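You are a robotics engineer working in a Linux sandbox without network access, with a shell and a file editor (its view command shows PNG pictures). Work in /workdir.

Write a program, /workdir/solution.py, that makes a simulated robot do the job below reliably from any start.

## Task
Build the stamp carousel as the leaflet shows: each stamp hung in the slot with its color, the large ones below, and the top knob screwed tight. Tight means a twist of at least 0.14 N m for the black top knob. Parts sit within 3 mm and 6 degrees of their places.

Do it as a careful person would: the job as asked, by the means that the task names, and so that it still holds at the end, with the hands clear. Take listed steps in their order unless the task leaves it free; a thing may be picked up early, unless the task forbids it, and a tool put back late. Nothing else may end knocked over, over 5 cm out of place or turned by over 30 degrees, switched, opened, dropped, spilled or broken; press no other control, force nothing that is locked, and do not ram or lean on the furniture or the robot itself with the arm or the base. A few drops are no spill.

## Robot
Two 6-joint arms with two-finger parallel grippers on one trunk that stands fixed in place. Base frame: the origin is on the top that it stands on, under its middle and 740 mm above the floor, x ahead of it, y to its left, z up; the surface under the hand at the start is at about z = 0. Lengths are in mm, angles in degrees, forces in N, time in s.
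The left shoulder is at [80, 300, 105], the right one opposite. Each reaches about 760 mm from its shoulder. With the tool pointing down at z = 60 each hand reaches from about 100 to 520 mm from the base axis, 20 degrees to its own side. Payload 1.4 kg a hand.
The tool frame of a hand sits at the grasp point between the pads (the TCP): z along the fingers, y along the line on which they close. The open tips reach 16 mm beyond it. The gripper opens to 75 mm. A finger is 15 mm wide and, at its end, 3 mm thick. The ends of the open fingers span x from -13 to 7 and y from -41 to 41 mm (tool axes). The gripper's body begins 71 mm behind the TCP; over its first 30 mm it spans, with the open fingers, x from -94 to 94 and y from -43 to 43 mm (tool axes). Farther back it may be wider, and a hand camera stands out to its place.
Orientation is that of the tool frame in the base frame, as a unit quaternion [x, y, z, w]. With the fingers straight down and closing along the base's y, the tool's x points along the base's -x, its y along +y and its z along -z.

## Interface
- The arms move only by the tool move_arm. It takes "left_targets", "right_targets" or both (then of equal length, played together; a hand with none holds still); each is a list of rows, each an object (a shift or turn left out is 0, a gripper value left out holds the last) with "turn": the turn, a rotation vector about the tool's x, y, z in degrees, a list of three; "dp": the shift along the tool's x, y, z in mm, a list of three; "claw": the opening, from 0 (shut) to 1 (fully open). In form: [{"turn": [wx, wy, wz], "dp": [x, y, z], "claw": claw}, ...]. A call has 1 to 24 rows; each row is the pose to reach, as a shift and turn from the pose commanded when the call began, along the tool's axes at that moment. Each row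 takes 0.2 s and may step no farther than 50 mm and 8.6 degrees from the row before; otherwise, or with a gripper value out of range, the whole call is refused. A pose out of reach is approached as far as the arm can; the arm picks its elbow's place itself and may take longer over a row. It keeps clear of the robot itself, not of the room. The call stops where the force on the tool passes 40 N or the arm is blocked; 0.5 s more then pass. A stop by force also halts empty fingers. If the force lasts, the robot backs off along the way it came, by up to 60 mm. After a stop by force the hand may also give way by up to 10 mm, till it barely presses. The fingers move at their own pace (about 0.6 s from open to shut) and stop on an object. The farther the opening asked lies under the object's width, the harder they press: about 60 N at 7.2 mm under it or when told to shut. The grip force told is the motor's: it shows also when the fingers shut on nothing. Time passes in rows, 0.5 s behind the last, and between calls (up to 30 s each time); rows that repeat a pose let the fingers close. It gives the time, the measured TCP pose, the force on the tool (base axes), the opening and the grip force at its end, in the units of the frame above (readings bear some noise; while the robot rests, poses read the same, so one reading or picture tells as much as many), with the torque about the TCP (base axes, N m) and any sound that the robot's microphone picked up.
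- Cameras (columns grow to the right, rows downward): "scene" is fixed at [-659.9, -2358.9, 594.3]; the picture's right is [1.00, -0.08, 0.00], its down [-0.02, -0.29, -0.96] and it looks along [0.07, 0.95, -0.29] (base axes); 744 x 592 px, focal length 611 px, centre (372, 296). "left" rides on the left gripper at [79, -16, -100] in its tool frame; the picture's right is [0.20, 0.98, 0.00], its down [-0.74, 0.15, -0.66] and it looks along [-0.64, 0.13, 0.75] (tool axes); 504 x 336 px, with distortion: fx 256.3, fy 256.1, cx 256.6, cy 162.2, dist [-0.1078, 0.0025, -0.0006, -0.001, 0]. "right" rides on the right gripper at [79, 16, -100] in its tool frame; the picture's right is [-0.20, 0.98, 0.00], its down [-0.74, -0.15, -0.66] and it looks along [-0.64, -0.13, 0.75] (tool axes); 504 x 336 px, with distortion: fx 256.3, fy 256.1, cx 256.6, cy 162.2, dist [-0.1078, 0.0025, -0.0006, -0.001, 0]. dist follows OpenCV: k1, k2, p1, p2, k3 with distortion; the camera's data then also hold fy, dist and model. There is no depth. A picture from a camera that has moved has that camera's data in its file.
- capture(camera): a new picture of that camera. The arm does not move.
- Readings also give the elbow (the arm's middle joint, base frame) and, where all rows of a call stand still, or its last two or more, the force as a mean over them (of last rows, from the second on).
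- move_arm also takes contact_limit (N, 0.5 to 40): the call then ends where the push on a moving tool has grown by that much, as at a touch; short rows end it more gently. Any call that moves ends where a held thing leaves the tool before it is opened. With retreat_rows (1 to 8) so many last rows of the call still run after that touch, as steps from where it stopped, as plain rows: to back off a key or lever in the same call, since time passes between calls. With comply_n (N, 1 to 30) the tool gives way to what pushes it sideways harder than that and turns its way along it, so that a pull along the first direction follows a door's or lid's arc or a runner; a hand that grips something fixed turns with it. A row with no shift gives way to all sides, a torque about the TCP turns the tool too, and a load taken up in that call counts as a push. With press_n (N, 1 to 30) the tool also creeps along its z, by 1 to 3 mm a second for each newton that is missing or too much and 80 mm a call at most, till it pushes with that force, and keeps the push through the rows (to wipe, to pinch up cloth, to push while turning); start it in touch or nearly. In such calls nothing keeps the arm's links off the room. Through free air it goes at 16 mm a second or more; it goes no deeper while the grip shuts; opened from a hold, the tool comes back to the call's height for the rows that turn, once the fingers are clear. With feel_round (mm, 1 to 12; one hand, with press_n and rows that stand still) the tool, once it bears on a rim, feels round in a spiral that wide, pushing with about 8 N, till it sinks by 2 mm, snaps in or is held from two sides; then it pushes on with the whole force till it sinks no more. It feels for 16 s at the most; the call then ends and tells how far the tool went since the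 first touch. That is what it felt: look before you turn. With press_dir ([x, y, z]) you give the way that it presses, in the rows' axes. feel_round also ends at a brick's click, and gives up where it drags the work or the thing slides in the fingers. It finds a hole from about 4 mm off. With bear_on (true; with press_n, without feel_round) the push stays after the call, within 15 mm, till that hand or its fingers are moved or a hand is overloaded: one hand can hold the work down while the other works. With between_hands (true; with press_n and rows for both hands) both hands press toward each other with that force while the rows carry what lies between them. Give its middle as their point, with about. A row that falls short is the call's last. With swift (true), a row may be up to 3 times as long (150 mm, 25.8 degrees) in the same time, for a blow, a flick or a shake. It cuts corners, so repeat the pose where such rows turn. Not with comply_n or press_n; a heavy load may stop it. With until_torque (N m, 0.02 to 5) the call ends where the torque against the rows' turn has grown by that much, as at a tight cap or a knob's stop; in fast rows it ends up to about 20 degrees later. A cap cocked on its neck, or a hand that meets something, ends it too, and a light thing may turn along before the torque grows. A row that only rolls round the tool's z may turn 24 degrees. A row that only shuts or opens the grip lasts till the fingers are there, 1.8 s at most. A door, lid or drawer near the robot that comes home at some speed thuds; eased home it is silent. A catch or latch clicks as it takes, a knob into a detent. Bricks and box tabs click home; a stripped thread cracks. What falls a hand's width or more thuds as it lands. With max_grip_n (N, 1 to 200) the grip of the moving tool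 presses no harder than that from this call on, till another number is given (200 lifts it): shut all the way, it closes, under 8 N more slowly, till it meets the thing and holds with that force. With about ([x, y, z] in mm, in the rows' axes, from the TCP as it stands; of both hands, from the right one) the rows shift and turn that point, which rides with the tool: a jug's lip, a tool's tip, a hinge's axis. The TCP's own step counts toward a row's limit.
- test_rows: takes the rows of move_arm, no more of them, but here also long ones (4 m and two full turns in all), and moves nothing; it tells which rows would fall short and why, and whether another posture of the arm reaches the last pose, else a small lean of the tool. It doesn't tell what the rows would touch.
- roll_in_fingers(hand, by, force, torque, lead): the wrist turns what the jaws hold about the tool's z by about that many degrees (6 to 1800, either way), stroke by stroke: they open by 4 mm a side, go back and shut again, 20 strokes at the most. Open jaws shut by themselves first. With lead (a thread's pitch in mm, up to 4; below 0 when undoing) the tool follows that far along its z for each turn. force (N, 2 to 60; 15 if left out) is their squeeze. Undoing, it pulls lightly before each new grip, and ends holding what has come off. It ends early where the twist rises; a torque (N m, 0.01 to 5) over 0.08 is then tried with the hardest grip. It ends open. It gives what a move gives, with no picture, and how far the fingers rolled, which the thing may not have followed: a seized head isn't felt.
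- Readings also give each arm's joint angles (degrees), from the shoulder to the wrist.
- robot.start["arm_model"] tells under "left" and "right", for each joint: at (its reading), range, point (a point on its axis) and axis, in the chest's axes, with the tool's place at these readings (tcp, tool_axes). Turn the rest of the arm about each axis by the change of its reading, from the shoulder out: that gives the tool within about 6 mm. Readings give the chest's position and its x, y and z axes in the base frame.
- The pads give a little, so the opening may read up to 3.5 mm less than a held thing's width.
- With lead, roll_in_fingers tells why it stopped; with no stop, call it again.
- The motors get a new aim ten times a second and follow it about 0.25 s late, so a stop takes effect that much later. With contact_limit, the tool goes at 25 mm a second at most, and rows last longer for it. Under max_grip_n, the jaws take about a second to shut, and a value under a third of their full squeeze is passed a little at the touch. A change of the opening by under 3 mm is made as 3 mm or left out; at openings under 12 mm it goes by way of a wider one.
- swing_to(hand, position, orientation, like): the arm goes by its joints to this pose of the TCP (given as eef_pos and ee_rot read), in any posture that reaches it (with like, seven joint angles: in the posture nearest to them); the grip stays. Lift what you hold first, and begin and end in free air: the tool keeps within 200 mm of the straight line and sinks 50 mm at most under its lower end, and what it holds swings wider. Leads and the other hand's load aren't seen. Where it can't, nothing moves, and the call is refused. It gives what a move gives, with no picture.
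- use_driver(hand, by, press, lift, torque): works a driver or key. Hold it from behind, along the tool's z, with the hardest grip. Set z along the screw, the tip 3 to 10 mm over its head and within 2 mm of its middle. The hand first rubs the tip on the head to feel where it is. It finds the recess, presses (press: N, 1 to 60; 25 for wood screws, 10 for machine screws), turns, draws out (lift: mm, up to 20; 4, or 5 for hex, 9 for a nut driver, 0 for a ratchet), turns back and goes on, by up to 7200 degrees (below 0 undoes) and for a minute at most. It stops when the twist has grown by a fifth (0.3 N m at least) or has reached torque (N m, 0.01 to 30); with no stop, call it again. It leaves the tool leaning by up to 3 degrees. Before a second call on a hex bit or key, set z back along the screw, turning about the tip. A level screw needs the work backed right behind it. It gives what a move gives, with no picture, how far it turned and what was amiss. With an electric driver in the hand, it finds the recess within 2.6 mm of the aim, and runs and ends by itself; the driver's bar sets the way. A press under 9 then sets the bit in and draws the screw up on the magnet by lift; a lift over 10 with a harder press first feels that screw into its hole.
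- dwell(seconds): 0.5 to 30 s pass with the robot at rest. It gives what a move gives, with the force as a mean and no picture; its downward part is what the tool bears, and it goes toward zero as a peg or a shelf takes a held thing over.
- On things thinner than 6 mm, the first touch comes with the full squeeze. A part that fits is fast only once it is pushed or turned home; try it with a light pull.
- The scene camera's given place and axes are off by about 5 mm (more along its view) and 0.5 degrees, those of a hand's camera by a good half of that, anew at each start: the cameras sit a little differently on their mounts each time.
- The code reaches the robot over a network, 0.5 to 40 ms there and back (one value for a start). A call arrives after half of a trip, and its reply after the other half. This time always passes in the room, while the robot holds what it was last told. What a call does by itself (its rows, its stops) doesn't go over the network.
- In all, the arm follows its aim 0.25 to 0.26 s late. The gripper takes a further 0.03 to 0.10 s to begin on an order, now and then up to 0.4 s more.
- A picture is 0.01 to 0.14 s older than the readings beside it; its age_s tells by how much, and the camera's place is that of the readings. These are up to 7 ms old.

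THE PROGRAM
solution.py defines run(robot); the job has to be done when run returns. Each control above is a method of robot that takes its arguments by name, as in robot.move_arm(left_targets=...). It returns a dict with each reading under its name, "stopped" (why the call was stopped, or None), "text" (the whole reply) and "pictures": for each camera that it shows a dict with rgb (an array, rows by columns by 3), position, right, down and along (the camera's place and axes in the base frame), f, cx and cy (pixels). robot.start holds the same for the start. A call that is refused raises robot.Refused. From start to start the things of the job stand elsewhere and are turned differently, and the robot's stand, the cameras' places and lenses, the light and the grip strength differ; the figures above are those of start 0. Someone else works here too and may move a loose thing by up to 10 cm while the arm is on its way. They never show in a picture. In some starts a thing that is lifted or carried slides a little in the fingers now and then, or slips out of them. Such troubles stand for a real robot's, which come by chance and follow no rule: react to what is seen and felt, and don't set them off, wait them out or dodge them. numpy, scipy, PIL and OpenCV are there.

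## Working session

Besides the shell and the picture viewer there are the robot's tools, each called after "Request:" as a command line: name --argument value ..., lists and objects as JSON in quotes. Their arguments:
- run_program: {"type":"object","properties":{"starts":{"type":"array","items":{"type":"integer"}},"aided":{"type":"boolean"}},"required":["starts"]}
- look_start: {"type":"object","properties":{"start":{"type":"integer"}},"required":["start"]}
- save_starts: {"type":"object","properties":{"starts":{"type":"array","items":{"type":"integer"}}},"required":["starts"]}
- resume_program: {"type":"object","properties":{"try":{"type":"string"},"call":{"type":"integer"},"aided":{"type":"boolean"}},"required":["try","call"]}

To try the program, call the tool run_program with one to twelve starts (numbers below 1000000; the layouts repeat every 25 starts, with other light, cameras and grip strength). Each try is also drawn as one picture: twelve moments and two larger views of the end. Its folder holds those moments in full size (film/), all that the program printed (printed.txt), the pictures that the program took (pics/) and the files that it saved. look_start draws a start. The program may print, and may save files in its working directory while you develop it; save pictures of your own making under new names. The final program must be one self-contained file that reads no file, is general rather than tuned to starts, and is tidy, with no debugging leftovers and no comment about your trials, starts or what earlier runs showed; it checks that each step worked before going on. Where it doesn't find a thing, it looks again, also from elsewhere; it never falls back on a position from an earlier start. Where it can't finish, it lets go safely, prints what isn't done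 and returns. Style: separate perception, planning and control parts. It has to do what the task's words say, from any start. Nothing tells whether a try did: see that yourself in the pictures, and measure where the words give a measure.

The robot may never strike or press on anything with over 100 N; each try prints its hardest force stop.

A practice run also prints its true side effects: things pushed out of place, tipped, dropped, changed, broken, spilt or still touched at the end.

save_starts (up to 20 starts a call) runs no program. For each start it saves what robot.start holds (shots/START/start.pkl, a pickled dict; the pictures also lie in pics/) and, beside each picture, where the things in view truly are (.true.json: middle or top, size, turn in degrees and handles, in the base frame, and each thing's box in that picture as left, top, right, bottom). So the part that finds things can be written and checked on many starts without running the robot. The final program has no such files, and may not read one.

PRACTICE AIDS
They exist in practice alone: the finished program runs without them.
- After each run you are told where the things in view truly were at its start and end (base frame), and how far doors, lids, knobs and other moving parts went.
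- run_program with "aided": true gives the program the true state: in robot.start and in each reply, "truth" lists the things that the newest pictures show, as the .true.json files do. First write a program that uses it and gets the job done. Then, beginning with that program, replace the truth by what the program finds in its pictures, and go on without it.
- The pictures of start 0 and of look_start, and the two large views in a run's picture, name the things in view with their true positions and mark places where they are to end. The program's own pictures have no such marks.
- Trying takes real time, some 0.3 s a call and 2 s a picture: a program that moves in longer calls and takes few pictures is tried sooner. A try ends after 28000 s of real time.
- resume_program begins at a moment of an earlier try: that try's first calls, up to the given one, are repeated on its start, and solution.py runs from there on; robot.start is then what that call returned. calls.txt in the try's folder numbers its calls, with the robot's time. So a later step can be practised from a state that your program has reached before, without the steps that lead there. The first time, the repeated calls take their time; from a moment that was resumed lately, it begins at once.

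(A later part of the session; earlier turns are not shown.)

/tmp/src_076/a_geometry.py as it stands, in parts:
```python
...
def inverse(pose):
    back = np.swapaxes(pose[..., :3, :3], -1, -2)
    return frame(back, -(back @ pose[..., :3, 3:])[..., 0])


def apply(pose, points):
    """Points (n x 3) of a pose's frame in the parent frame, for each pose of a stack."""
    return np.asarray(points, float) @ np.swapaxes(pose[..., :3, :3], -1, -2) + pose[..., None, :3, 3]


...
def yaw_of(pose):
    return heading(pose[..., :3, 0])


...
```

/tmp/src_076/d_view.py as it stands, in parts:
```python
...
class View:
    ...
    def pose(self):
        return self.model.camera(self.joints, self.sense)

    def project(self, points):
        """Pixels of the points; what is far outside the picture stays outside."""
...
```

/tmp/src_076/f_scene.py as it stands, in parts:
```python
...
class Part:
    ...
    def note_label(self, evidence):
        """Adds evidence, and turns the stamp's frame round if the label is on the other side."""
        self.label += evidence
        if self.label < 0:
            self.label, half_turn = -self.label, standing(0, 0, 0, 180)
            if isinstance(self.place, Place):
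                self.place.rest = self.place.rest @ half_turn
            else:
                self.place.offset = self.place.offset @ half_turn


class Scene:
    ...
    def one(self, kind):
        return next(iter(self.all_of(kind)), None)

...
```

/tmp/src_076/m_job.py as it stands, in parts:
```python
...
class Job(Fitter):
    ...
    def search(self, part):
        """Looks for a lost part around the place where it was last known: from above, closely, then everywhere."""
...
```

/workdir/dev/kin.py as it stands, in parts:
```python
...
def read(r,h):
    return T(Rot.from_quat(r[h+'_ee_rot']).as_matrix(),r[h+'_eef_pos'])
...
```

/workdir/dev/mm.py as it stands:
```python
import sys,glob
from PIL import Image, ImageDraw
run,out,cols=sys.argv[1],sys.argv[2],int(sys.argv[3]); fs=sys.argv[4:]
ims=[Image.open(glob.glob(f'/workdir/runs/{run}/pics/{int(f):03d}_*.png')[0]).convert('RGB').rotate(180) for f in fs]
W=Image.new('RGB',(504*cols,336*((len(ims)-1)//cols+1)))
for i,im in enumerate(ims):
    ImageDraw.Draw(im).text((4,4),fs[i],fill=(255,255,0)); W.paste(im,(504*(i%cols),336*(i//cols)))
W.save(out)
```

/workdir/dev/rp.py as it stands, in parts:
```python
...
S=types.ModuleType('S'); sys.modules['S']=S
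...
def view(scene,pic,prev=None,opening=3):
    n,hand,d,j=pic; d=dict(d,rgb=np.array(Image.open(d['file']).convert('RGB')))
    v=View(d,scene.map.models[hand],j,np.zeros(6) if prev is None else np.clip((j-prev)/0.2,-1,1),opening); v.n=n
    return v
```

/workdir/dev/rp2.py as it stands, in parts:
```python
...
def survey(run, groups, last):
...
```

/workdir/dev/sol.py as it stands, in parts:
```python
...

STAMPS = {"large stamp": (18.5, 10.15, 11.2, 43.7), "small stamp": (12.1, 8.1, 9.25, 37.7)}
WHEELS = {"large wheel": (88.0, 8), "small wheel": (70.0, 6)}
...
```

View /tmp/m.png

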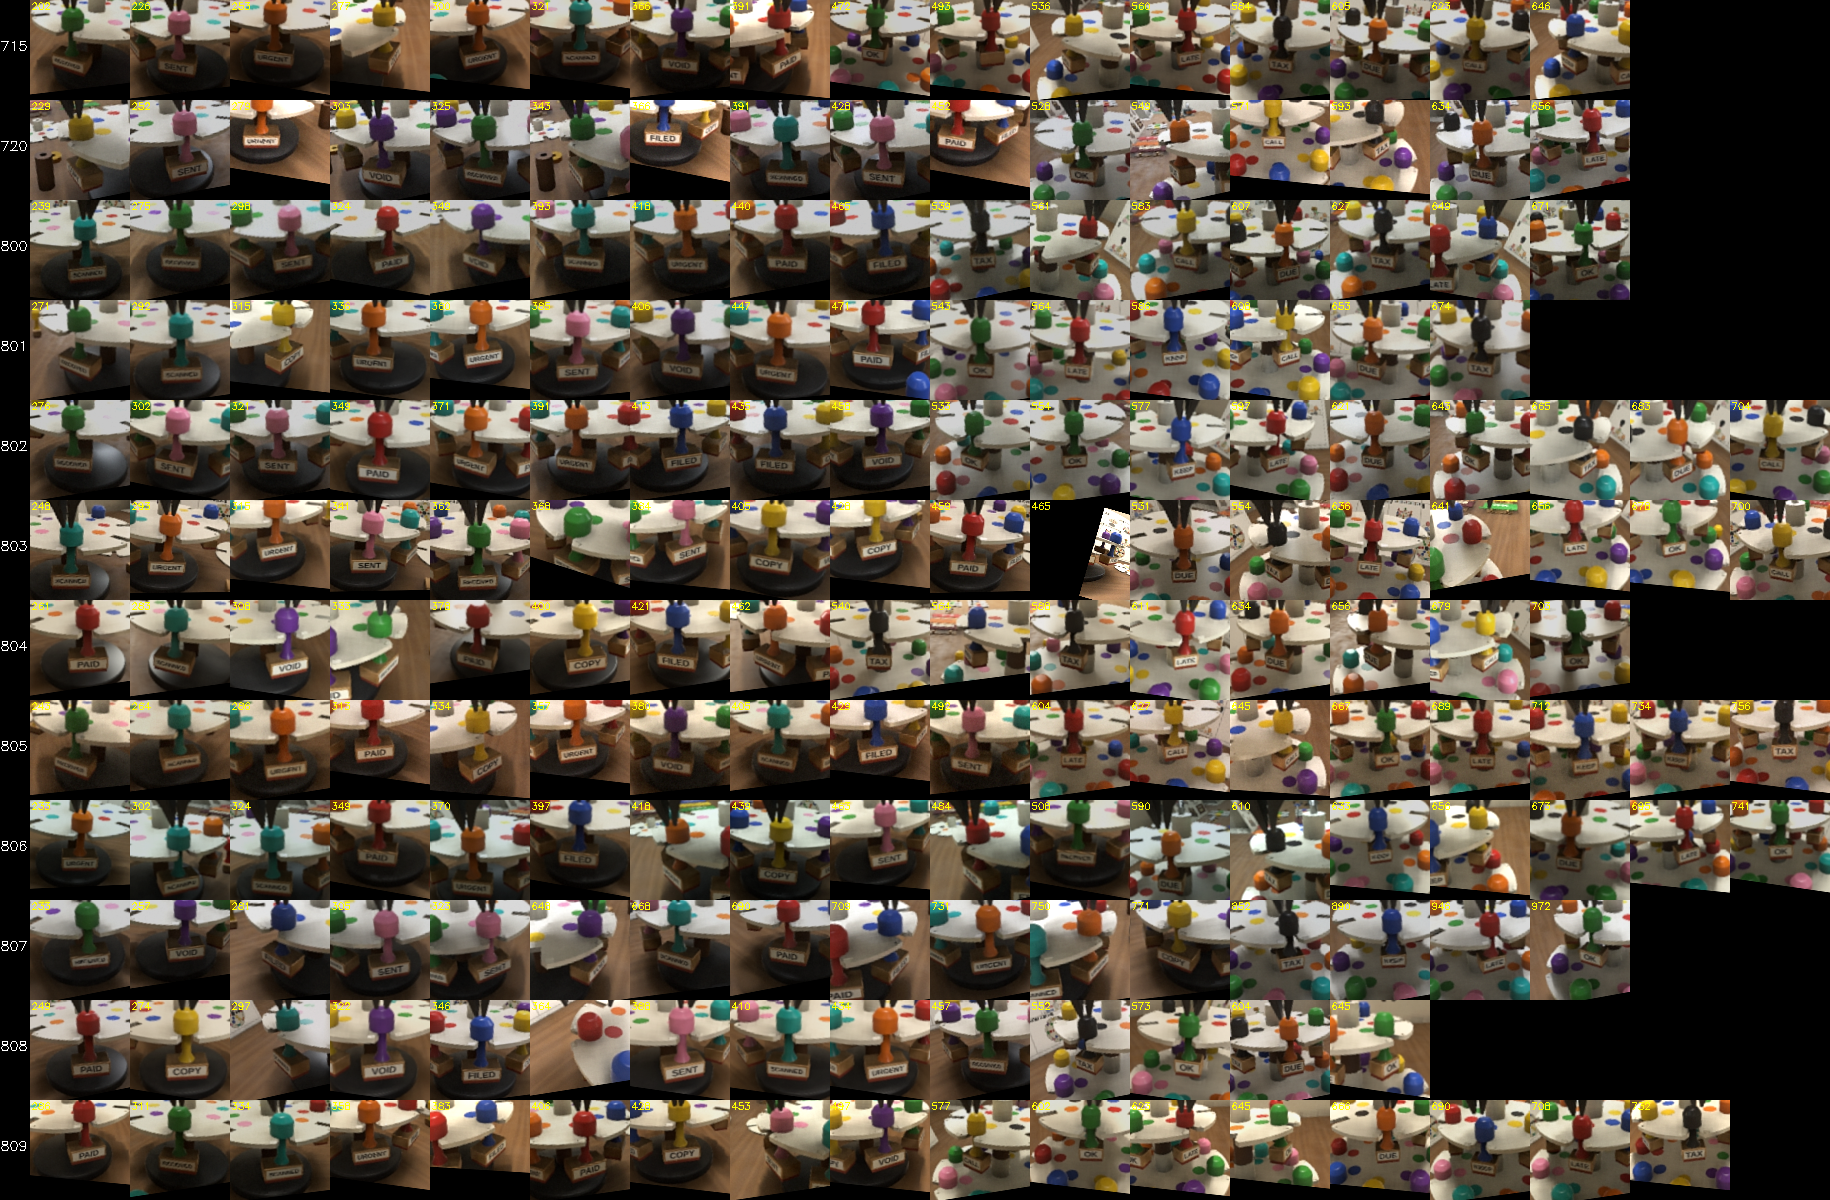

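```bash
cd /workdir; ls runs/076_start715/pics/*.png | sed 's/.*\///;s/.png//' | awk -F_ '$1>=400 && $1<=500' | tr '\n' ' '; cat dev/rp.py | head -40; sed -n 120,175p src/l_skills.py
```

```text
405_left 407_left 418_left 420_left 425_left 431_left 433_left 444_left 449_left 453_left 458_left 461_left 463_left 472_right 476_right 481_right 484_right 486_right 493_right 499_left import sys,glob,json,os,numpy as np
from PIL import Image
os.chdir('/tmp'); 
import types
S=types.ModuleType('S'); sys.modules['S']=S
exec(''.join(open(f).read() for f in sorted(glob.glob('/workdir/src/[a-y]_*.py'))),S.__dict__)
globals().update({k:v for k,v in S.__dict__.items() if not k.startswith('__')})
np.set_printoptions(precision=1,suppress=True,linewidth=170)
def pictures(run):
    out=[]
    for f in sorted(glob.glob(f'/workdir/runs/{run}/pics/*.json'),key=lambda f:int(os.path.basename(f).split('_')[0])):
        n,hand=os.path.basename(f)[:-5].split('_')[:2]
        if hand not in SIDES: continue
        d=json.load(open(f)); d['file']=f[:-5]+'.png'
        cam=frame(Rotation.from_matrix(np.c_[d['right'],d['down'],d['along']]).as_matrix(),d['position'])
        j=solve_joints(inverse(arm_base(hand))@cam@inverse(ArmModel(hand).mount))
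        out.append((int(n),hand,d,j))
    return out
def view(scene,pic,prev=None,opening=3):
    n,hand,d,j=pic; d=dict(d,rgb=np.array(Image.open(d['file']).convert('RGB')))
    v=View(d,scene.map.models[hand],j,np.zeros(6) if prev is None else np.clip((j-prev)/0.2,-1,1),opening); v.n=n
    return v
            return
        self.confirm(view, part)

    def take(self, step):
        arm, part = self.arms[step.hand], step.part
        slant, rise = WAYS[step.way][:2]
        if arm.model.hides(arm.model.joints(lifted(step.pose @ step.grasp, slant, np.array([20, rise]))), part.centre).any():
            self.confirm_from_elsewhere(part)
        arm.grip(GRIPS[part.kind].opening)
        self.travel(arm, lifted(step.pose @ step.grasp, slant, rise), "roughly")
        pose = self.confirm(self.look_down_way(arm, step.pose @ step.grasp, step.way), part)
        if gap(pose, step.pose)[1] > 25:
            raise Trouble(f"the {part} faces another way")
        tool = pose @ step.grasp
        self.planner.last = (arm.hand, tool)
        part.taken.append((arm.hand, step.grasp))
        with self.way_out(arm, lifted(tool, slant, rise)):
            arm.assure(lifted(tool, slant, rise * DOWN_AND_UP))
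            arm.slide(lifted(tool, slant, min(rise, 20)), tool)
            if gap(arm.pose, tool)[0] > 2:
                arm.slide(tool)
            if gap(arm.pose, tool)[0] > (8 if part.lying else 4.5):
                raise Trouble(f"the fingers did not get round the {part}")
            self.close_on(arm, part, pose)
            arm.slide(lifted(tool, slant, rise), speed=16, end="roughly")
        self.look_at_held(arm, part)

    def leave(self, step):
        arm, part = self.arms[step.hand], step.part
        slant, rise = WAYS[step.way][:2]
        self.travel(arm, lifted(step.pose @ step.grasp, slant, rise), "roughly")
        self.scene.review(self.look_at_held(arm, part))
        if self.scene.is_taken(step.pose[:3, 3], room=part.shape.radius + 4):
            raise Trouble("the place is not free")
        tool = min((step.pose @ turn @ inverse(part.place.offset) for turn in standing(0, 0, 0, [0, 180])),
                   key=lambda tool: gap(tool, arm.pose)[1])
        self.planner.last = (arm.hand, tool)
        with self.way_out(arm, lifted(tool, slant, rise)):
            arm.assure(lifted(tool, slant, rise * DOWN_AND_UP))
            arm.slide(lifted(tool, slant, rise), lifted(tool, slant, 8), speed=16, end="roughly")
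            arm.slide(shifted(tool, -2 * UP), speed=4, end="touch")
            if part.pose[2, 3] > step.pose[2, 3] + 3:
                raise Trouble(f"the {part} did not come down to the table")
            self.release(arm, GRIPS[part.kind].opening)
            self.confirm(self.look_down_way(arm, tool, step.way), part)
        arm.slide(lifted(tool, slant, rise), speed=20, end="roughly")

    def push(self, step):
        """Sets the fingertips down behind a toppled part and pushes it on, each time in another way.
        The part then has to be sought."""
        arm, part = self.arms[step.hand], step.part
        start, end = part.pose @ step.grasp, step.pose @ step.grasp
        way = [shifted(end, hover_over(part)), shifted(start, hover_over(part)), start, end]
        arm.grip(PUSH_OPENING)
        self.travel(arm, way[0])
        self.planner.last = (arm.hand, start)
```

```bash
cd /workdir; python3 dev/mm.py 076_start715 /tmp/m.png 3 458 461 476 481 484 493
```

```text
(no output)
```

View /tmp/m.png

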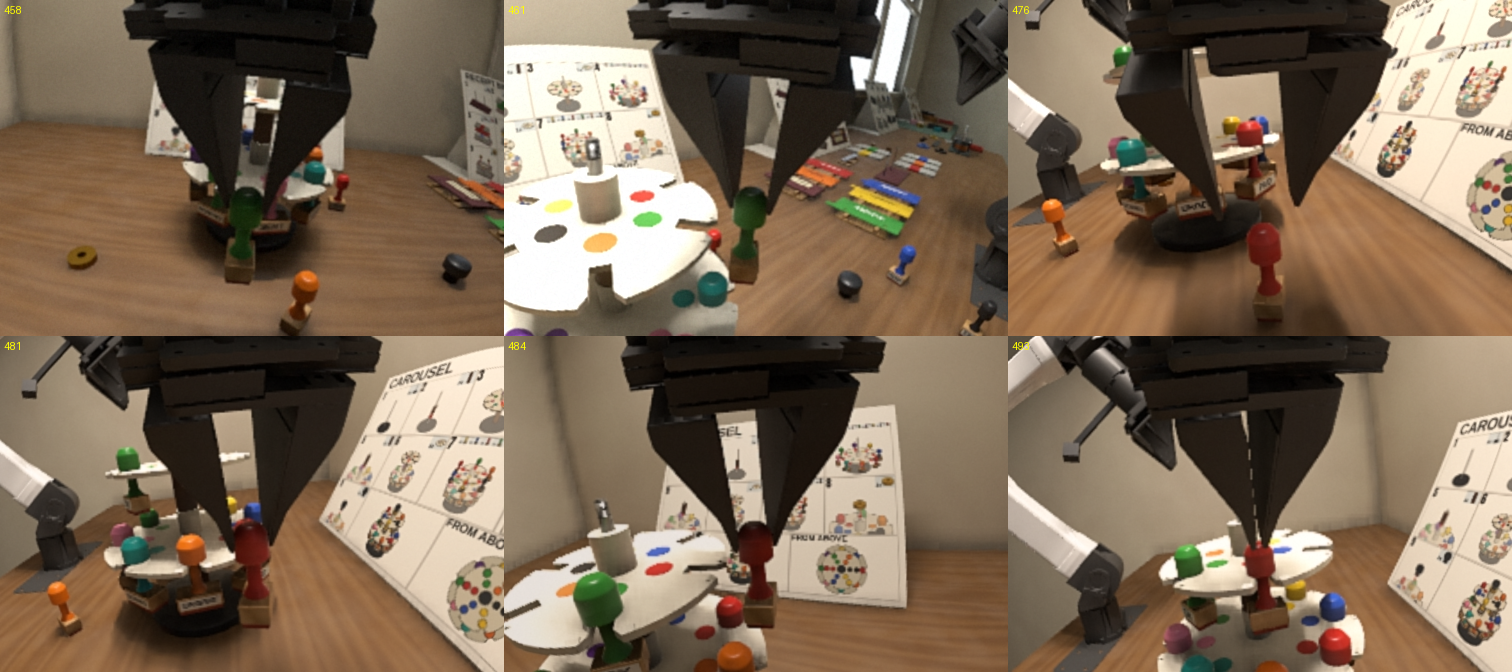

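```bash
cd /workdir/dev; ls ../runs/076_start715/pics/*.png | sed 's/.*\///;s/.png//' | awk -F_ '$1<=215' | tr '\n' ' '; cat > rp6.py <<'E'
from rp2 import *
import rp
LOG=[]
le=S.label_evidence
def hook(view,kind,pose):
    e=le(view,kind,pose)
    if kind=='small stamp' and np.linalg.norm(pose[:2,3]-[388,4])<30:
        local=inverse(view.pose)@pose; eye=inverse(local)[:3,3]
        print('  pic',view.n,'yaw %.0f'%yaw_of(pose),'eye',eye.round(),'evidence %.1f'%e); LOG.append((view,local,e))
    return e
S.label_evidence=hook
g=eval(sys.argv[1])
sc,V=survey('076_start715',g,int(sys.argv[2]))
ims=[]
for v,local,e in LOG:
    c=v.project(apply(local,[[0,0,15]]))[0]; im=cv2.warpAffine(v.rgb.astype(np.uint8),np.array([[-3,0,90+3*c[0]],[0,-3,90+3*c[1]]],float),(180,180),flags=cv2.INTER_CUBIC)
    cv2.putText(im,'%d %.1f'%(v.n,e),(2,12),0,.45,(255,255,0),1); ims.append(im)
while len(ims)%7: ims.append(ims[0]*0)
cv2.imwrite('/tmp/m.png',np.vstack([np.hstack(ims[i:i+7]) for i in range(0,len(ims),7)])[...,::-1])
E
```

```text
000_left 000_right 000_scene 012_left 014_left 016_left 021_left 025_left 029_left 039_right 041_right 044_right 046_right 049_right 051_right 056_left 059_left 061_left 064_left 066_left 069_left 076_right 078_right 081_right 083_right 085_right 088_right 093_left 095_left 097_left 101_left 105_left 112_right 115_right 117_right 122_right 129_right 131_right 145_right 147_right 155_left 160_left 164_left 174_left 180_left 184_left 190_left 193_left 195_left 202_left 207_left 213_left 
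```

```bash
cd /workdir/dev; python3 rp6.py "[(12,29),(39,51),(56,69),(76,88),(93,105),(112,122)]" 122 2>&1 | cut -c1-200
```

```text
29 [('large wheel', array([424.6, 380.9])), ('small wheel', array([ 449.1, -126.6])), ('foot', array([335.5, 136.4]))]
51 [('large wheel', array([425. , 381.6])), ('small wheel', array([ 446.3, -125.9])), ('foot', array([334.4, 137.7]))]
69 [('large wheel', array([425.7, 380.9])), ('small wheel', array([ 446.7, -126. ])), ('foot', array([334.5, 137.9]))]
88 [('large wheel', array([425.3, 380.9])), ('small wheel', array([ 446.5, -125.6])), ('foot', array([334. , 138.1]))]
105 [('large wheel', array([425.2, 381.2])), ('small wheel', array([ 445.9, -125.8])), ('foot', array([335.3, 139.2]))]
122 [('large wheel', array([425.2, 381.3])), ('small wheel', array([ 446.2, -125.8])), ('foot', array([335.4, 139.1]))]
  pic 12 yaw 73 eye [-84. 280. 412.] evidence 4.5
  pic 29 yaw 74 eye [262. 145. 391.] evidence 0.4
  pic 41 yaw 75 eye [-297.  -12.  384.] evidence -0.0
  pic 44 yaw 76 eye [-270.  206.  316.] evidence 1.1
  pic 49 yaw 76 eye [-144.   93.  442.] evidence 0.0
  pic 51 yaw 75 eye [-90. 194. 398.] evidence 3.8
  pic 56 yaw 73 eye [-81. 282. 416.] evidence 2.0
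  pic 59 yaw 73 eye [296. 146. 456.] evidence 0.0
  pic 64 yaw 76 eye [147. 296. 317.] evidence 0.8
  pic 78 yaw 74 eye [-324.   71.  379.] evidence 0.0
  pic 81 yaw 75 eye [-219.  138.  328.] evidence 1.4
  pic 83 yaw 74 eye [-269.  227.  315.] evidence 2.3
  pic 85 yaw 73 eye [-39. 259. 342.] evidence 3.6
  pic 101 yaw 75 eye [147. 302. 316.] evidence 2.1
  pic 105 yaw 76 eye [119.   4. 389.] evidence 0.0
  pic 115 yaw 73 eye [-207.  259.  253.] evidence -1.4
[] [334.2 138.6]
```

View /tmp/m.png

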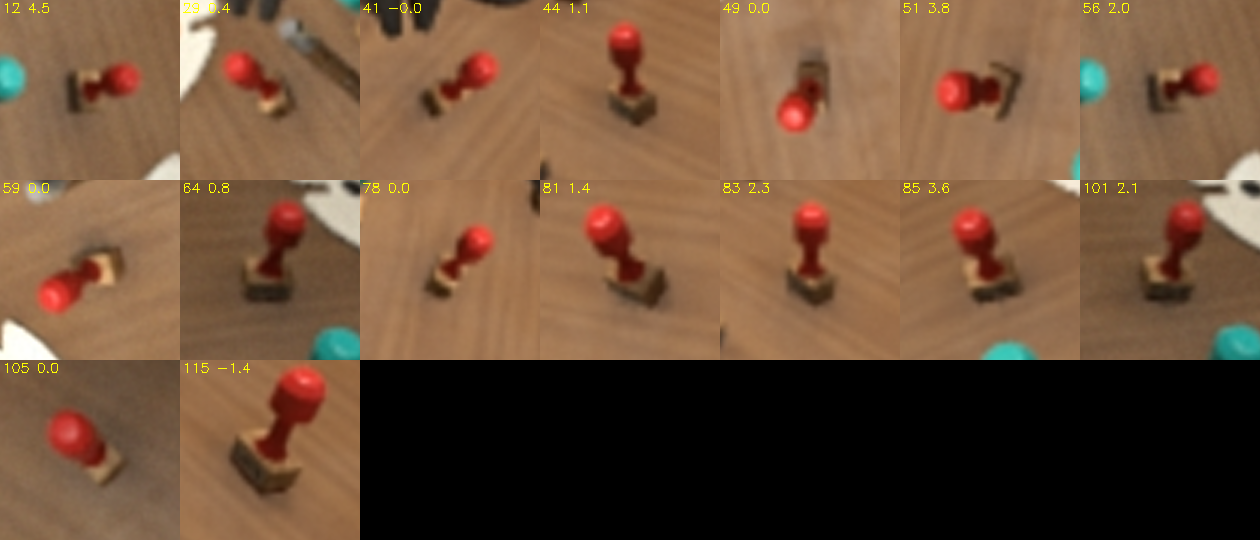

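```bash
cd /workdir; python3 - <<'E'
def sub(p,a,b):
    s=open(p).read(); assert s.count(a)==1,(p,a); open(p,'w').write(s.replace(a,b))
sub('src/f_scene.py','''        """Adds evidence, and turns the stamp's frame round if the label is on the other side."""
        self.label += evidence
''','''        """Adds evidence, and turns the stamp's frame round if the label is on the other side.
        Poor pictures share their errors, so that many of them count for less than a clear one."""
        self.label = np.cbrt(self.label ** 3 + evidence ** 3)
''')
E
cat dev/tail.py; ls runs/062_start630; cat runs/062_start630/VERDICT* | head -40
```

```text
# ---- development tail ----
import pickle as _pk, time as _tm, os as _os, sys as _sys
np.set_printoptions(precision=1, suppress=True, linewidth=170)
class _Rec:
    def __init__(s, robot): s._r = robot; s.start = robot.start; s.Refused = robot.Refused; s.n = 0; s.pics = 0; s.clock = 0; s.truth = {}; s.pairs = {}
    def __getattr__(s, n):
        if n.startswith('__'): raise AttributeError(n)
        def f(**k):
            r = getattr(s._r, n)(**k); s.n += 1; s.pics += n == 'capture'; s.clock = r.get('clock', s.clock)
            now = {t['name']: t for t in r.get('truth') or []}; s.truth.update(now)
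            for name, t in now.items():
                w = now.get(name.split()[0] + ' stamp wheel')
                if w and name.endswith('stamp'): s.pairs[name] = (t, w)
            if VERBOSE and n == 'move_arm': _log('       reply', {x: r[x] for x in r if x.endswith('force') and x.split('_')[0] + '_targets' in k or ' ' in x and 'joint' not in x and 'chest' not in x})
            for x in r:
                if 'leant' in x: _log('   LEANT', x); print('LEANT', s.n, x)
            for x in r:
                if 'out of reach' in x and n == 'move_arm': _log('   SHORT', x[:60], r[x][:200]); _pk.dump((s.n, k, s.before, {y: r[y] for y in r if y != 'pictures'}, s.cmd), open('short.pkl', 'ab'))
            if n != 'test_rows': s.before = {y: r[y] for y in r if 'joint' in y}
            if r.get('stopped'): _log('   STOP', r['stopped'][:150])
            snd = {x: r[x] for x in r if 'sound' in x or 'heard' in x}
            if snd: _log('   SOUND', snd)
            return r
        return f
    def __getstate__(s): return {}
_R = None; _F = open('trace.txt', 'w')
def _log(*a): print(f'[{_R.n} p{_R.pics} {_R.clock:.0f}s]', *a, file=_F, flush=True)
def _wrap(cls, name, pre=None, post=None):
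    f = getattr(cls, name)
    def g(s, *a, **k):
        if pre: pre(s, *a, **k)
        r = f(s, *a, **k)
        if post: post(r, s, *a, **k)
        return r
    setattr(cls, name, g)
def _tilt(g): return np.arctan2(-g[2, 0], -g[2, 2]) / RAD
def _state(job):
    lenses, job.lenses = job.lenses, {h: copy.copy(v) for h, v in job.lenses.items()}
    for v in job.lenses.values(): v.rgb = v.light = None
    _os.makedirs('st', exist_ok=True); _pk.dump(job, open(f'st/{_R.n}.pkl', 'wb')); job.lenses = lenses
_wrap(Job, 'advance', lambda s, *a: _state(s)); _wrap(Job, 'tighten', lambda s, *a: _state(s))
_wrap(Job, 'perform', lambda s, st: _log(st.action.upper(), st.hand, st.part, f'cost {st.cost:.1f}', '' if st.grasp is None else f'tilt {_tilt(st.grasp):.0f} way {st.way} ang {st.angle}', '' if st.pose is None else st.pose[:3, 3]))
_wrap(Job, 'look_round', None, lambda r, s, v: _log('round', len(v), s.planner.hands, [(str(p), p.pose[:2, 3]) for p in s.scene.parts]))
_wrap(Planner, 'side_look', None, lambda r, s, p: _log('  side look', r[0], f'tilt {_tilt(r[1]):.0f} aside {wrap(heading(-r[1][:3, 2]) - s.slot_heading(p)):.0f}'))
_wrap(Job, 'look_closely', lambda s, p, f=None: _log('  close look', p))
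_wrap(Job, 'survey', None, lambda r, s, v: _log('SURVEY', *[f'{p}{p.pose[:2, 3].round()}{yaw_of(p.pose):.0f}/{p.label:.1f}' for p in s.scene.parts], s.scene.missing()))
for _n in ('read_label', 'search', 'inspect'): _wrap(Job, _n, lambda s, p, _n=_n: _log(_n.upper(), p))
_wrap(Job, 'close_on', None, lambda r, s, a, p, pose: _log('  width', a.opening))
_wrap(Job, 'look_at_slot', None, lambda r, s, a, p, *o: _log('  slot', r))
_wrap(Job, 'is_caught', lambda s, a, p: _log('  tapped in', p.pose[:3, 3] - s.scene.pose[:3, 3]), lambda r, s, a, p: _log('  caught', r, p.pose[:3, 3] - s.scene.pose[:3, 3]))
_wrap(Job, 'takes_thread', None, lambda r, s, a, p: _log('  thread holds', r, p.pose[:3, 3] - s.scene.pose[:3, 3]))
_wrap(Job, 'lower', None, lambda r, s, a, p, l: _log('  lowered', p.pose[:3, 3] - s.scene.pose[:3, 3], l))
_wrap(Job, 'screw', None, lambda r, s, a, k, *x: _log('  screw', r, k.pose[:3, 3] - s.scene.pose[:3, 3], a.torque))
_wrap(Job, 'twist_harder', None, lambda r, s, a, k, idle: _log('  twist', r, idle))
_wrap(Job, 'release', lambda s, a, o: _log('  release at', s.scene.held_by(a).pose[:3, 3] - s.scene.pose[:3, 3]))
_wrap(Planner, 'shun', lambda s: _sys.exc_info()[1] and _log('  TROUBLE', _sys.exc_info()[1]))
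_fits = []
_fs = fit_shape
def fit_shape(*a, **k):
    r = _fs(*a, **k); _fits.append(r); del _fits[:-20]; return r
def _best(): return f'sup {max((f.support for f in _fits), default=0):.2f} n {_fits[-1].samples if _fits else 0} x{len(_fits)}'
def _held(s, v, p, *a): _fits.clear(); s._o = p.place.offset
_wrap(Scene, 'measure_held', _held, lambda r, s, v, p, *a: _log('  held', r, _best(), to_twist(inverse(s._o) @ p.place.offset), f'label {p.label:.1f}', _err(p)))
_wrap(Scene, 'measure', lambda *a: _fits.clear(), lambda r, s, v, p: _log('  seen', _best(), r is not None and to_twist(inverse(p.pose) @ r), f'label {p.label:.1f}'))
_wrap(Scene, 'measure_wheel', _held, lambda r, s, v, p: _log('  wheel', r, _best(), p.place.offset[:3, 3], f'yaw {yaw_of(p.pose):.1f} lean {lean_of(p.pose):.1f}'))
_wrap(Scene, 'measure_hung', lambda *a: _fits.clear(), lambda r, s, v, p: _log('  hung', r, _best(), s.miss_of(p), _hungerr(s, p)))
_wrap(Scene, 'measure_threaded', lambda *a: _fits.clear(), lambda r, s, v, p: _log('  threaded', r, _best(), (p.pose - s.pose)[:3, 3]))
_wrap(Scene, 'refind', lambda s, v, p, *a: setattr(s, '_p', p.pose), lambda r, s, v, p, *a: _log('  refind', p, a, r, (p.pose - s._p)[:2, 3], f'{wrap(yaw_of(p.pose) - yaw_of(s._p)):.0f} label {p.label:.1f} lean {lean_of(p.pose):.0f}', (_true(p) or {}).get('tilt')))
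_wrap(Scene, 'discover', None, lambda r, s, v, kinds, st, least: len(kinds) > 1 and _log('  discover', len(v), least, s.missing(), [x[:2].round() for x in r[:3]]))
def _true(p):
    n = {'large wheel': 'large stamp wheel', 'small wheel': 'small stamp wheel'}.get(p.kind, str(p))
    return _R.truth.get(n) or next((t for k, t in _R.truth.items() if all(w in k for w in str(p).split())), None)
def _slid(r, a, *poses, speed=10, end='rest'):
    if VERBOSE:
        job = _JOB[0]; p = job.scene.held_by(a)
        _log('     slide', end, 'miss', (a.pose - poses[-1])[:3, 3], 'part', p and (p.pose - job.scene.pose)[:3, 3], 'strain', a.strain)
_wrap(Arm, 'slide', None, _slid)
_JOB = []
_wrap(Arm, '_rows', lambda a, c: setattr(_R, 'cmd', (a.hand, a.command.copy(), np.array(c))))
def _assured(a, poses):
    try: _as(a, poses); ok = True
    except Trouble as e:
        ok = False; raise
    finally: _pk.dump((ok, _R.cmd), open('assure.pkl', 'ab'))
_as = Arm.assure; Arm.assure = _assured
_wrap(Job, "build", lambda s: _JOB.append(s))
def _halt(s, *a):
    if UNTIL and _R.n > UNTIL: raise SystemExit
_wrap(Job, 'advance', _halt)
VERBOSE = _os.path.exists('/workdir/dev/VERBOSE'); UNTIL = int(open('/workdir/dev/UNTIL').read()) if _os.path.exists('/workdir/dev/UNTIL') else 0
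def _err(p):
    t = _true(p)
    return f"yawerr {wrap(yaw_of(p.pose) - t['yaw']):.0f} lean {lean_of(p.pose):.0f}/{t['tilt']}" if t and p.kind in STAMPS else ''
def _hungerr(s, p):
    t, w = _true(p), _true(s.wheel_for(p))
    if not (t and w): return ''
    d = np.subtract(t['centre'], w['centre']); n = WHEELS[s.wheel_for(p).kind]
    return f"TRUE yaw {wrap(t['yaw'] - 90 - w['yaw'], 360 / n[1]):.0f} out {np.hypot(*d[:2]) - n[0] + SEAT_INSET:.1f}"
_REC = []
_DROPS = open('/workdir/dev/DROP').read().split(',') if _os.path.exists('/workdir/dev/DROP') else []
def _drop(r, s, st):
    k = next((d for d in _DROPS if d.strip() in str(st.part)), None)
    if k and lean_of(st.pose) < 45:
        _DROPS.remove(k); a = s.arms[st.hand]; rng = np.random.default_rng(_R.n)
        try: a.slide(a.pose @ frame(rot(0, rng.uniform(-20, 20)) @ rot(1, rng.choice([-15, 20]))))
        except Trouble: pass
        _log('DROP', st.part); s.release(a, 50); raise Trouble('dropped')
_wrap(Job, 'take', None, _drop)
def _verdict(job):
    T = dict(_R.truth); T.update({t['name']: t for t in _R.capture(camera='scene').get('truth') or []}); out = []
    if not T: return
    base = T['large stamp wheel']['centre']
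    for n, z in (('long wooden sleeve', 50.5), ('large stamp wheel', 98), ('short wooden sleeve', 135.5), ('small stamp wheel', 173), ('brass collar', 192), ('black top knob', 211.5)):
        if n not in T: out.append('?' + n); continue
        d = np.subtract(T[n]['centre'], [*base[:2], z])
        if np.linalg.norm(d) > 2.5: out.append(f'!{n} {d}')
    for p in job.scene.parts:
        if p.kind in STAMPS:
            if str(p) not in _R.pairs: out.append('?' + str(p)); continue
            t, tw = _R.pairs[str(p)]; n = WHEELS[job.scene.wheel_for(p).kind]
            d = np.subtract(t['centre'], tw['centre']); a = heading(d) - tw['yaw']; a -= wrap(a, 360 / n[1])
            y = wrap(t['yaw'] - 90 - tw['yaw'] - a); o = np.hypot(*d[:2]) - n[0] + SEAT_INSET
            out.append(('!' + str(p) + ' ' if abs(y) > 6 or abs(o) > 3 else '') + f"{y:.0f}/{o:.1f}/{p.color[:2]}{a % 360 * n[1] / 360:.0f}")
    print('VERDICT', ' '.join(out))
_wrap(Job, 'finish', None, lambda r, s: _verdict(s))
def _look(r, s, arm, reply=None): r.index = _R.pics if reply is None else 0; r.opening = arm.opening; r.truth = dict(_R.truth); _pk.dump((r.index, arm.hand, r.joints, r.sense, r.opening, r.truth), open('views.pkl', 'ab'))
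_wrap(Hands, 'look', None, _look)
def _record(name):
    def pre(s, v, p, *a):
        kept, s.map.sightings = s.map.sightings, []
        shapes = [q.shape for q in s.parts]
        for q in s.parts: q.shape = None
        with open('rec.pkl', 'ab') as f: _pk.dump((name, v.index, v.model.hand, v.joints, v.sense, v.opening, s, s.parts.index(p), bool(a and a[0]), v.truth), f)
        s.map.sightings = kept
        for q, sh in zip(s.parts, shapes): q.shape = sh
    _wrap(Scene, name, pre)
for _n in ('measure_held', 'measure_wheel', 'measure_hung', 'measure', 'measure_threaded'): _record(_n)
_run = run
def run(robot):
    global _R
    _R = _Rec(robot); t0 = _tm.time()
    try:
        if RESUME:
            global UNTIL
            path = next(p for p in RESUME.split(',') if p.split('/')[0].split('_')[1] == _os.getcwd().split('_')[-1]).replace('/', '/st/')
            job = _pk.load(open(f'/workdir/runs/{path}.pkl', 'rb')); job.robot = _R; _R.n = int(_os.path.basename(path))
            if UNTIL: UNTIL += _R.n
            for a in job.arms.values(): a.robot = _R
            for p in job.scene.parts: p.__dict__.setdefault('taken', [])
            job.__dict__.setdefault('active', None); job.__dict__.setdefault('focus', None); job.planner.__dict__.setdefault('wanted', None); _JOB.append(job)
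            Job.begin = lambda s: None
            if not job.scene.one('large wheel').resting: Job.make_room = lambda s: None
            try: job.build()
            except (Unfinished, Trouble) as reason: print(f"Stopping: {reason}.")
            job.finish()
        else: _run(_R)
    except SystemExit: pass
    except Exception:
        import traceback; open('crash.txt', 'w').write(traceback.format_exc()); print('CRASH', *traceback.format_exc().splitlines()[-4:])
    finally: print(f'calls {_R.n} pics {_R.pics} clock {_R.clock:.0f} real {_tm.time() - t0:.0f} cpu {_tm.process_time():.0f}')
_wrap(Job, 'push', lambda s, st: _log('  push from', st.part.pose[:3, 3], 'lean', lean_of(st.part.pose), 'by', (st.pose - st.part.pose)[:2, 3], 'axis', st.part.pose[:2, 2], 'tool z', (st.part.pose @ st.grasp)[:3, 2]))
if _os.path.exists('/workdir/dev/EXP'): exec(open('/workdir/dev/EXP').read())
assure.pkl
calls.txt
film
film.png
pics
printed.txt
rec.pkl
solution.py
st
trace.txt
views.pklcat: 'runs/062_start630/VERDICT*': No such file or directory
```

```bash
cd /workdir; python3 - <<'E'
import glob,re,collections,numpy as np
Y=[];O=[]
for f in sorted(glob.glob('runs/*/printed.txt')):
    if int(f[5:8])<41: continue
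    for l in open(f):
        if l.startswith('VERDICT'):
            v=re.findall(r'(-?\d+)/(-?[\d.]+)/(\w+)',l)
            for y,o,c in v:
                Y.append(int(y));O.append(float(o))
                if abs(int(y))>=5 or abs(float(o))>2.2: print(f[5:18],y,o,c)
Y=np.abs(Y);print(len(Y),np.bincount(np.minimum(Y,9)),np.histogram(np.abs(O),[0,.5,1,1.5,2,2.5,3,99])[0])
# measured against true yaw at the hung check
E=[]
for f in sorted(glob.glob('runs/0[4-7]*/trace.txt')):
    if int(f[5:8])<41: continue
    for l in open(f):
        m=re.search(r'hung True sup ([\d.]+) n (\d+).*\[(.*)\] TRUE yaw (-?\d+) out (-?[\d.]+)',l)
        if m: t=np.array(m[3].split(),float); E.append((float(m[1]),int(m[2]),t[5],int(m[4]),t[1],float(m[5])))
E=np.array(E); d=E[:,2]-E[:,3]; print(len(E),'yaw meas err std',d[abs(d)<20].std(),np.histogram(abs(d),[0,1,2,3,4,5,99])[0])
print('true yaw at check',np.bincount(np.minimum(abs(E[:,3]),9).astype(int)))
ok=(abs(E[:,2])<3.6); print('accepted true yaw',np.bincount(np.minimum(abs(E[ok,3]),9).astype(int)))
for lo,hi in ((0,40),(40,60),(60,90),(90,130),(130,999)):
    s=(E[:,1]>=lo)&(E[:,1]<hi); print(lo,hi,s.sum(),d[s].std().round(2))
E
```

```text
041_start212/ 3 37.6 ye5
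041_start215/ 179 -1.0 re3
041_start216/ 134 309.1 ye1
042_start220/ 163 234.8 bl5
046_start228/ 84 101.4 ye5
046_start229/ 162 63.0 ye0
046_start247/ 70 91.2 ye4
047_start250/ 165 132.4 te0
047_start251/ -21 272.0 bl1
047_start251/ -89 21.7 gr1
047_start252/ 169 351.8 re4
047_start252/ 21 312.5 bl4
047_start252/ -128 312.5 gr4
047_start252/ 45 101.6 ye3
047_start252/ -126 481.4 or4
047_start252/ 65 127.1 bl5
047_start255/ -174 334.5 gr4
047_start255/ -24 -0.5 bl1
047_start255/ 14 258.9 bl3
047_start255/ -86 435.2 or4
047_start255/ -6 161.6 bl4
047_start255/ -128 310.3 re4
047_start255/ 52 348.8 ye4
047_start256/ -179 -0.7 te6
047_start259/ 112 797.1 bl1
047_start259/ -159 136.9 or6
047_start259/ 90 139.4 re3
047_start259/ 160 186.0 ye1
047_start259/ -38 313.8 pu6
047_start259/ -79 237.7 pi6
047_start259/ 74 841.1 or1
047_start259/ -88 753.5 bl1
047_start259/ 153 757.2 gr1
047_start259/ -173 713.8 re1
047_start260/ 147 207.5 bl1
047_start260/ 139 199.3 ye1
047_start260/ -180 -0.2 ye2
047_start260/ 127 220.9 re0
047_start260/ -169 34.3 te2
047_start260/ -102 373.6 or4
047_start260/ -165 151.0 gr2
047_start260/ 40 169.6 bl0
047_start260/ -7 238.4 or0
053_start409/ -27 119.2 ye4
053_start409/ -26 313.8 pu7
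053_start409/ -67 237.7 pi7
053_start414/ -109 112.1 ye4
055_start419/ 150 116.8 ye0
055_start421/ -62 168.0 ye5
055_start425/ -64 186.7 ye1
055_start428/ 78 101.5 ye4
055_start429/ 162 63.0 ye0
056_start422/ -161 510.1 bl0
056_start422/ 95 655.2 re0
056_start422/ 56 163.9 pu6
056_start422/ 129 148.0 pi5
056_start422/ 85 309.1 gr0
056_start422/ 60 451.3 bl0
056_start422/ -29 209.3 re5
056_start422/ 154 123.6 gr6
056_start422/ -25 301.6 te5
056_start422/ 70 91.2 ye4
056_start422/ 34 88.3 bl6
056_start422/ -9 127.5 ye5
056_start422/ -127 457.2 or0
056_start422/ 176 357.2 or6
056_start425/ 14 87.9 pu5
056_start425/ -117 211.6 te6
056_start425/ -172 67.7 gr2
056_start425/ 39 112.3 re2
056_start425/ -47 213.2 or5
056_start425/ -33 62.6 or3
056_start425/ -160 76.2 bl0
056_start425/ 45 287.9 bl5
056_start425/ -173 129.8 re7
056_start425/ -132 159.1 ye6
056_start425/ -72 169.5 bl2
056_start425/ 26 138.7 gr4
056_start425/ -64 186.7 ye1
056_start425/ 110 140.5 pi5
058_start507/ -6 37.2 bl4
058_start617/ -150 413.0 re3
058_start617/ 15 138.4 ye5
058_start618/ -167 237.3 ye3
058_start621/ -62 168.0 ye5
058_start622/ 70 91.2 ye4
062_start630/ 5 -0.3 bl1
062_start632/ 56 169.8 bl7
062_start635/ 101 200.0 pu4
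062_start636/ -12 224.4 bl2
062_start636/ 7 -1.4 pi5
062_start637/ 2 46.4 or0
062_start637/ -109 291.9 ye1
062_start639/ 133 315.6 bl5
062_start640/ 147 304.2 ye1
062_start641/ -146 239.1 ye6
069_start636/ 7 -0.5 pi5
1043 [431 389  98  19  11   1   2   3   0  89] [309 336 237  68   3   0  15]
1613 yaw meas err std 2.8039829542056482 [1096  315   63   17   13  109]
true yaw at check [660 617 151  36  26   8   7   4   9  95]
accepted true yaw [658 611 149  27  17   6   3   2   3  90]
0 40 1 0.0
40 60 27 8.08
60 90 344 5.29
90 130 81 5.76
130 999 1160 4.97
```

```bash
cd /workdir; python3 - <<'E'
import glob,re,collections,numpy as np
E=[]
for f in sorted(glob.glob('runs/0[4-7]*/trace.txt')):
    if int(f[5:8])<46: continue
    for l in open(f):
        m=re.search(r'hung True sup ([\d.]+) n (\d+).*\[(.*)\] TRUE yaw (-?\d+) out (-?[\d.]+)',l)
        if m and abs(float(m[5]))<5:
            t=np.array(m[3].split(),float); E.append((float(m[1]),int(m[2]),t[5],int(m[4]),t[1],float(m[5])))
            if abs(int(m[4]))>=4 and abs(t[5])<4.2: print(f[5:17],l.strip()[:150])
E=np.array(E); d=E[:,2]-E[:,3]; print(len(E),np.histogram(abs(d),[0,1,2,3,4,5,99])[0])
for lo,hi in ((0,60),(60,90),(90,130),(130,999)):
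    s=(E[:,1]>=lo)&(E[:,1]<hi); print(lo,hi,s.sum(),d[s].std().round(2))
print(np.histogram(abs(E[:,2]),[0,1,1.5,2,2.5,3,3.6,5,99])[0])
E
grep -n "pink" -A12 runs/062_start636/trace.txt | grep -n "pink\|hung\|slot\|TROUBLE" | head -30; sed -n 345,385p src/l_skills.py
```

```text
053_start410 [570 p135 1167s]   hung True sup 0.72 n 175 x10 [ 0.1 -0.1  0.4 -0.4  0.3  4.1] TRUE yaw 6 out -0.3
053_start413 [418 p102 844s]   hung True sup 0.83 n 208 x1 [-0.4  0.1  0.4 -0.6 -0.2  3.4] TRUE yaw 4 out -0.4
055_start424 [203 p57 416s]   hung True sup 0.79 n 61 x2 [-0.5  0.9 -0.1 -0.3 -0.1  0. ] TRUE yaw -4 out -0.6
055_start428 [576 p137 1184s]   hung True sup 0.84 n 159 x1 [-0.1 -0.7  0.2 -0.8 -0.1  3.7] TRUE yaw 4 out 1.0
055_start428 [579 p138 1188s]   hung True sup 0.81 n 175 x1 [ 0.1 -0.7  0.1 -0.6  0.3  3.6] TRUE yaw 4 out 1.0
058_start612 [593 p138 1193s]   hung True sup 0.81 n 68 x1 [-0.8 -0.2  0.  -0.3  0.2 -0. ] TRUE yaw -4 out -0.4
058_start613 [625 p151 1247s]   hung True sup 0.78 n 143 x10 [-0.3  0.7  0.5 -0.8 -0.2  2.2] TRUE yaw 18 out -1.7
058_start615 [539 p132 1069s]   hung True sup 0.74 n 64 x4 [-1.2  0.8  0.3  0.3  0.1 -0. ] TRUE yaw -30 out -1.5
058_start618 [482 p118 952s]   hung True sup 0.83 n 146 x1 [ 0.2  0.7  0.4 -0.6  0.  -3.3] TRUE yaw -4 out -0.4
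058_start618 [488 p119 967s]   hung True sup 0.79 n 63 x2 [ 0.7  0.8  0.1  0.  -0.  -3.3] TRUE yaw -4 out -0.4
058_start618 [566 p137 1126s]   hung True sup 0.80 n 153 x1 [ 0.2  0.9  0.3 -1.  -0.  -1.5] TRUE yaw 27 out -1.8
058_start620 [708 p169 1413s]   hung True sup 0.75 n 146 x10 [-0.5 -0.2  0.3 -0.5  0.3  3.7] TRUE yaw 4 out -0.2
058_start620 [711 p170 1419s]   hung True sup 0.74 n 119 x10 [-0.8  0.7 -0.1 -1.4  0.1  1.9] TRUE yaw 4 out -0.2
058_start622 [786 p185 1553s]   hung True sup 0.88 n 68 x1 [-0.8  0.1  0.3  0.2 -0.1 -0. ] TRUE yaw -14 out -1.0
062_start630 [922 p214 1891s]   hung True sup 0.75 n 129 x10 [ 0.8  0.7  0.1 -0.7 -0.1  3.1] TRUE yaw 4 out -1.1
062_start631 [840 p211 1798s]   hung True sup 0.77 n 124 x10 [ 0.1  0.5  0.5 -0.5 -0.5  3.7] TRUE yaw 4 out -1.7
062_start631 [844 p212 1806s]   hung True sup 0.74 n 62 x4 [-1.2  1.1  0.2 -0.  -0.1  3.7] TRUE yaw 4 out -1.7
062_start633 [621 p151 1313s]   hung True sup 0.68 n 93 x10 [ 0.9  1.1  0.1 -1.  -0.4  2.8] TRUE yaw 4 out -1.0
062_start635 [915 p215 1963s]   hung True sup 0.76 n 86 x10 [-0.1  0.   0.5 -0.8 -0.3  0.6] TRUE yaw -27 out -0.2
062_start636 [774 p187 1639s]   hung True sup 0.81 n 62 x1 [ 0.9  0.4  0.1 -0.1  0.2 -0. ] TRUE yaw 6 out 0.0
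062_start636 [843 p202 1776s]   hung True sup 0.71 n 72 x4 [ 0.4  0.8  0.2  0.7 -0.3  0. ] TRUE yaw 6 out -0.4
062_start638 [864 p206 1818s]   hung True sup 0.89 n 168 x1 [ 0.9  0.4  0.3 -0.6  0.6  1.9] TRUE yaw -28 out -2.0
1239 [913 259  40  13   5   9]
0 60 17 1.58
60 90 276 2.82
90 130 64 1.06
130 999 882 1.74
[808 190  95  58  31  21  19  17]
1:7:[95 p34 197s] SURVEY large wheel[423.  50.]-5/0.0 small wheel[ 418. -461.]5/0.0 foot[ 335. -163.]-1/0.0 large orange stamp[ 168. -184.]-151/1.6 knob[ 477. -277.]-0/0.0 small green stamp[ 231. -189.]91/0.4 small blue stamp[230. -52.]31/1.8 long sleeve[ 502. -332.]-2/0.0 small red stamp[ 129. -325.]-165/1.5 collar[ 437. -133.]1/0.0 small black stamp[ 154. -394.]106/0.2 large red stamp[205.  68.]148/1.7 large teal stamp[233. 261.]41/0.3 large blue stamp[236.  11.]-44/1.6 large green stamp[414. 244.]-104/0.9 short sleeve[ 358. -294.]-2/0.0 large yellow stamp[207. 151.]-179/2.1 large pink stamp[  64. -153.]63/0.7 large purple stamp[343. 258.]155/3.1 small orange stamp[ 260. -374.]-74/1.3 small yellow stamp[ 269. -282.]-169/2.7 []
15:155:[419 p104 916s] TAKE right large pink stamp cost 1.6 tilt 25 way 0 ang 0.0 [  64.1 -153.1    0. ]
19:159:[429 p106 936s] DROP large pink stamp [  56.2 -144.    75.4]
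21:161-[430 p106 937s]   TROUBLE dropped
22:162:[430 p106 937s] SEARCH large pink stamp
23:163:[439 p109 956s]   refind large pink stamp (220, 0.7) True [83.7 62.8] 143 label 0.0 lean 88 89
24:164:[439 p109 956s] TAKE left large pink stamp cost 10.2 tilt -60 way 0 ang 0.0 [139.8 -81.2  10.1]
28:168:[450 p111 1000s] TABLE left large pink stamp cost 9.1 tilt -60 way 0 ang 0.0 [305.  156.8   0. ]
32:172:[460 p113 1018s] READ_LABEL large pink stamp
35:175:[464 p114 1027s] TAKE left large pink stamp cost 0.6 tilt 25 way 0 ang 0.0 [302.9 154.5   0. ]
39:179:[475 p116 1046s] SLOT left large pink stamp cost 0.1 tilt 26 way 0 ang 0.0 
42:182-[478 p117 1055s]   slot [ -1.1 -38.9   7.5  -0.4   0.2  -2.8]
45:185-[480 p118 1059s]   slot [-0.4 -0.   3.3 -0.7  0.5 -0.2]
49:189-[486 p119 1068s]   hung True sup 0.79 n 203 x1 [-0.2  0.8  0.2 -0.5 -0.2  0.4] TRUE yaw 1 out -1.6
        def grasp():
            return frame(self.scene.seat_of(stamp)[:3, :3], stamp.pose[:3, 3]) @ step.grasp

        arm.grip(GRIPS[stamp.kind].narrow_opening)
        self.travel(arm, shifted(grasp(), 28 * UP))
        if not self.check_hung(self.look(arm), stamp):
            stamp.lost = not any(self.check_hung(self.look_closely(stamp.centre), stamp) for attempt in range(2))
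            raise Trouble(f"the {stamp} was not to be seen in its slot")
        if stamp.fitted and not step.angle:
            return
        stamp.reseated += not step.angle
        with self.way_out(arm, shifted(grasp(), 28 * UP)):
            arm.slide(shifted(grasp(), 20 * UP), grasp())
            self.close_on(arm, stamp, stamp.pose)
        post, angles = self.scene.pose, np.linspace(0, step.angle, int(abs(step.angle) / 5) + 1)
        turns = post @ standing(0, 0, 0, angles) @ inverse(post)
        arc = turns @ self.slot_tool(stamp, *SLOT_LEAD) if step.angle else ()
        try:
            arm.slide(*arc, turns[-1] @ self.slot_tool(stamp, *SLOT_END), speed=12, end="touch")
        finally:
            turned_by = heading(stamp.centre - post[:3, 3]) - self.planner.slot_heading(stamp)
            wheel.place.offset = standing(0, 0, 0, turned_by) @ wheel.place.offset
            free = self.planner.has_passage(arm.hand, wheel, self.planner.slot_heading(stamp))
            (self.insert if free else self.seat)(arm, stamp)

    def screw(self, arm, knob, pose, angle, pace):
        """Turns the knob held at this pose, pace degrees a row; tells the angle made and if it resisted."""
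        start, before = inverse(knob.place.offset), yaw_of(knob.pose)
        angles = np.linspace(0, angle, int(abs(angle) / pace) + 2)[1:]
        poses = standing(*pose[:2, 3], pose[2, 3] - 1 + PITCH * angles / 360, before + angles) @ start
        try:
            arm.push_through(arm.joints_along(poses), until_torque=0.17)
            resisted = False
        except Stopped:
            resisted = True
        return wrap(yaw_of(knob.pose) - before), resisted

    def twist_harder(self, arm, knob, idle):
        """Leans on the knob in small steps; tells the torque beyond that of turning it freely."""
        start, torque = knob.pose, 0.0
        for angle in np.arange(1.5, 16, 1.5):
```

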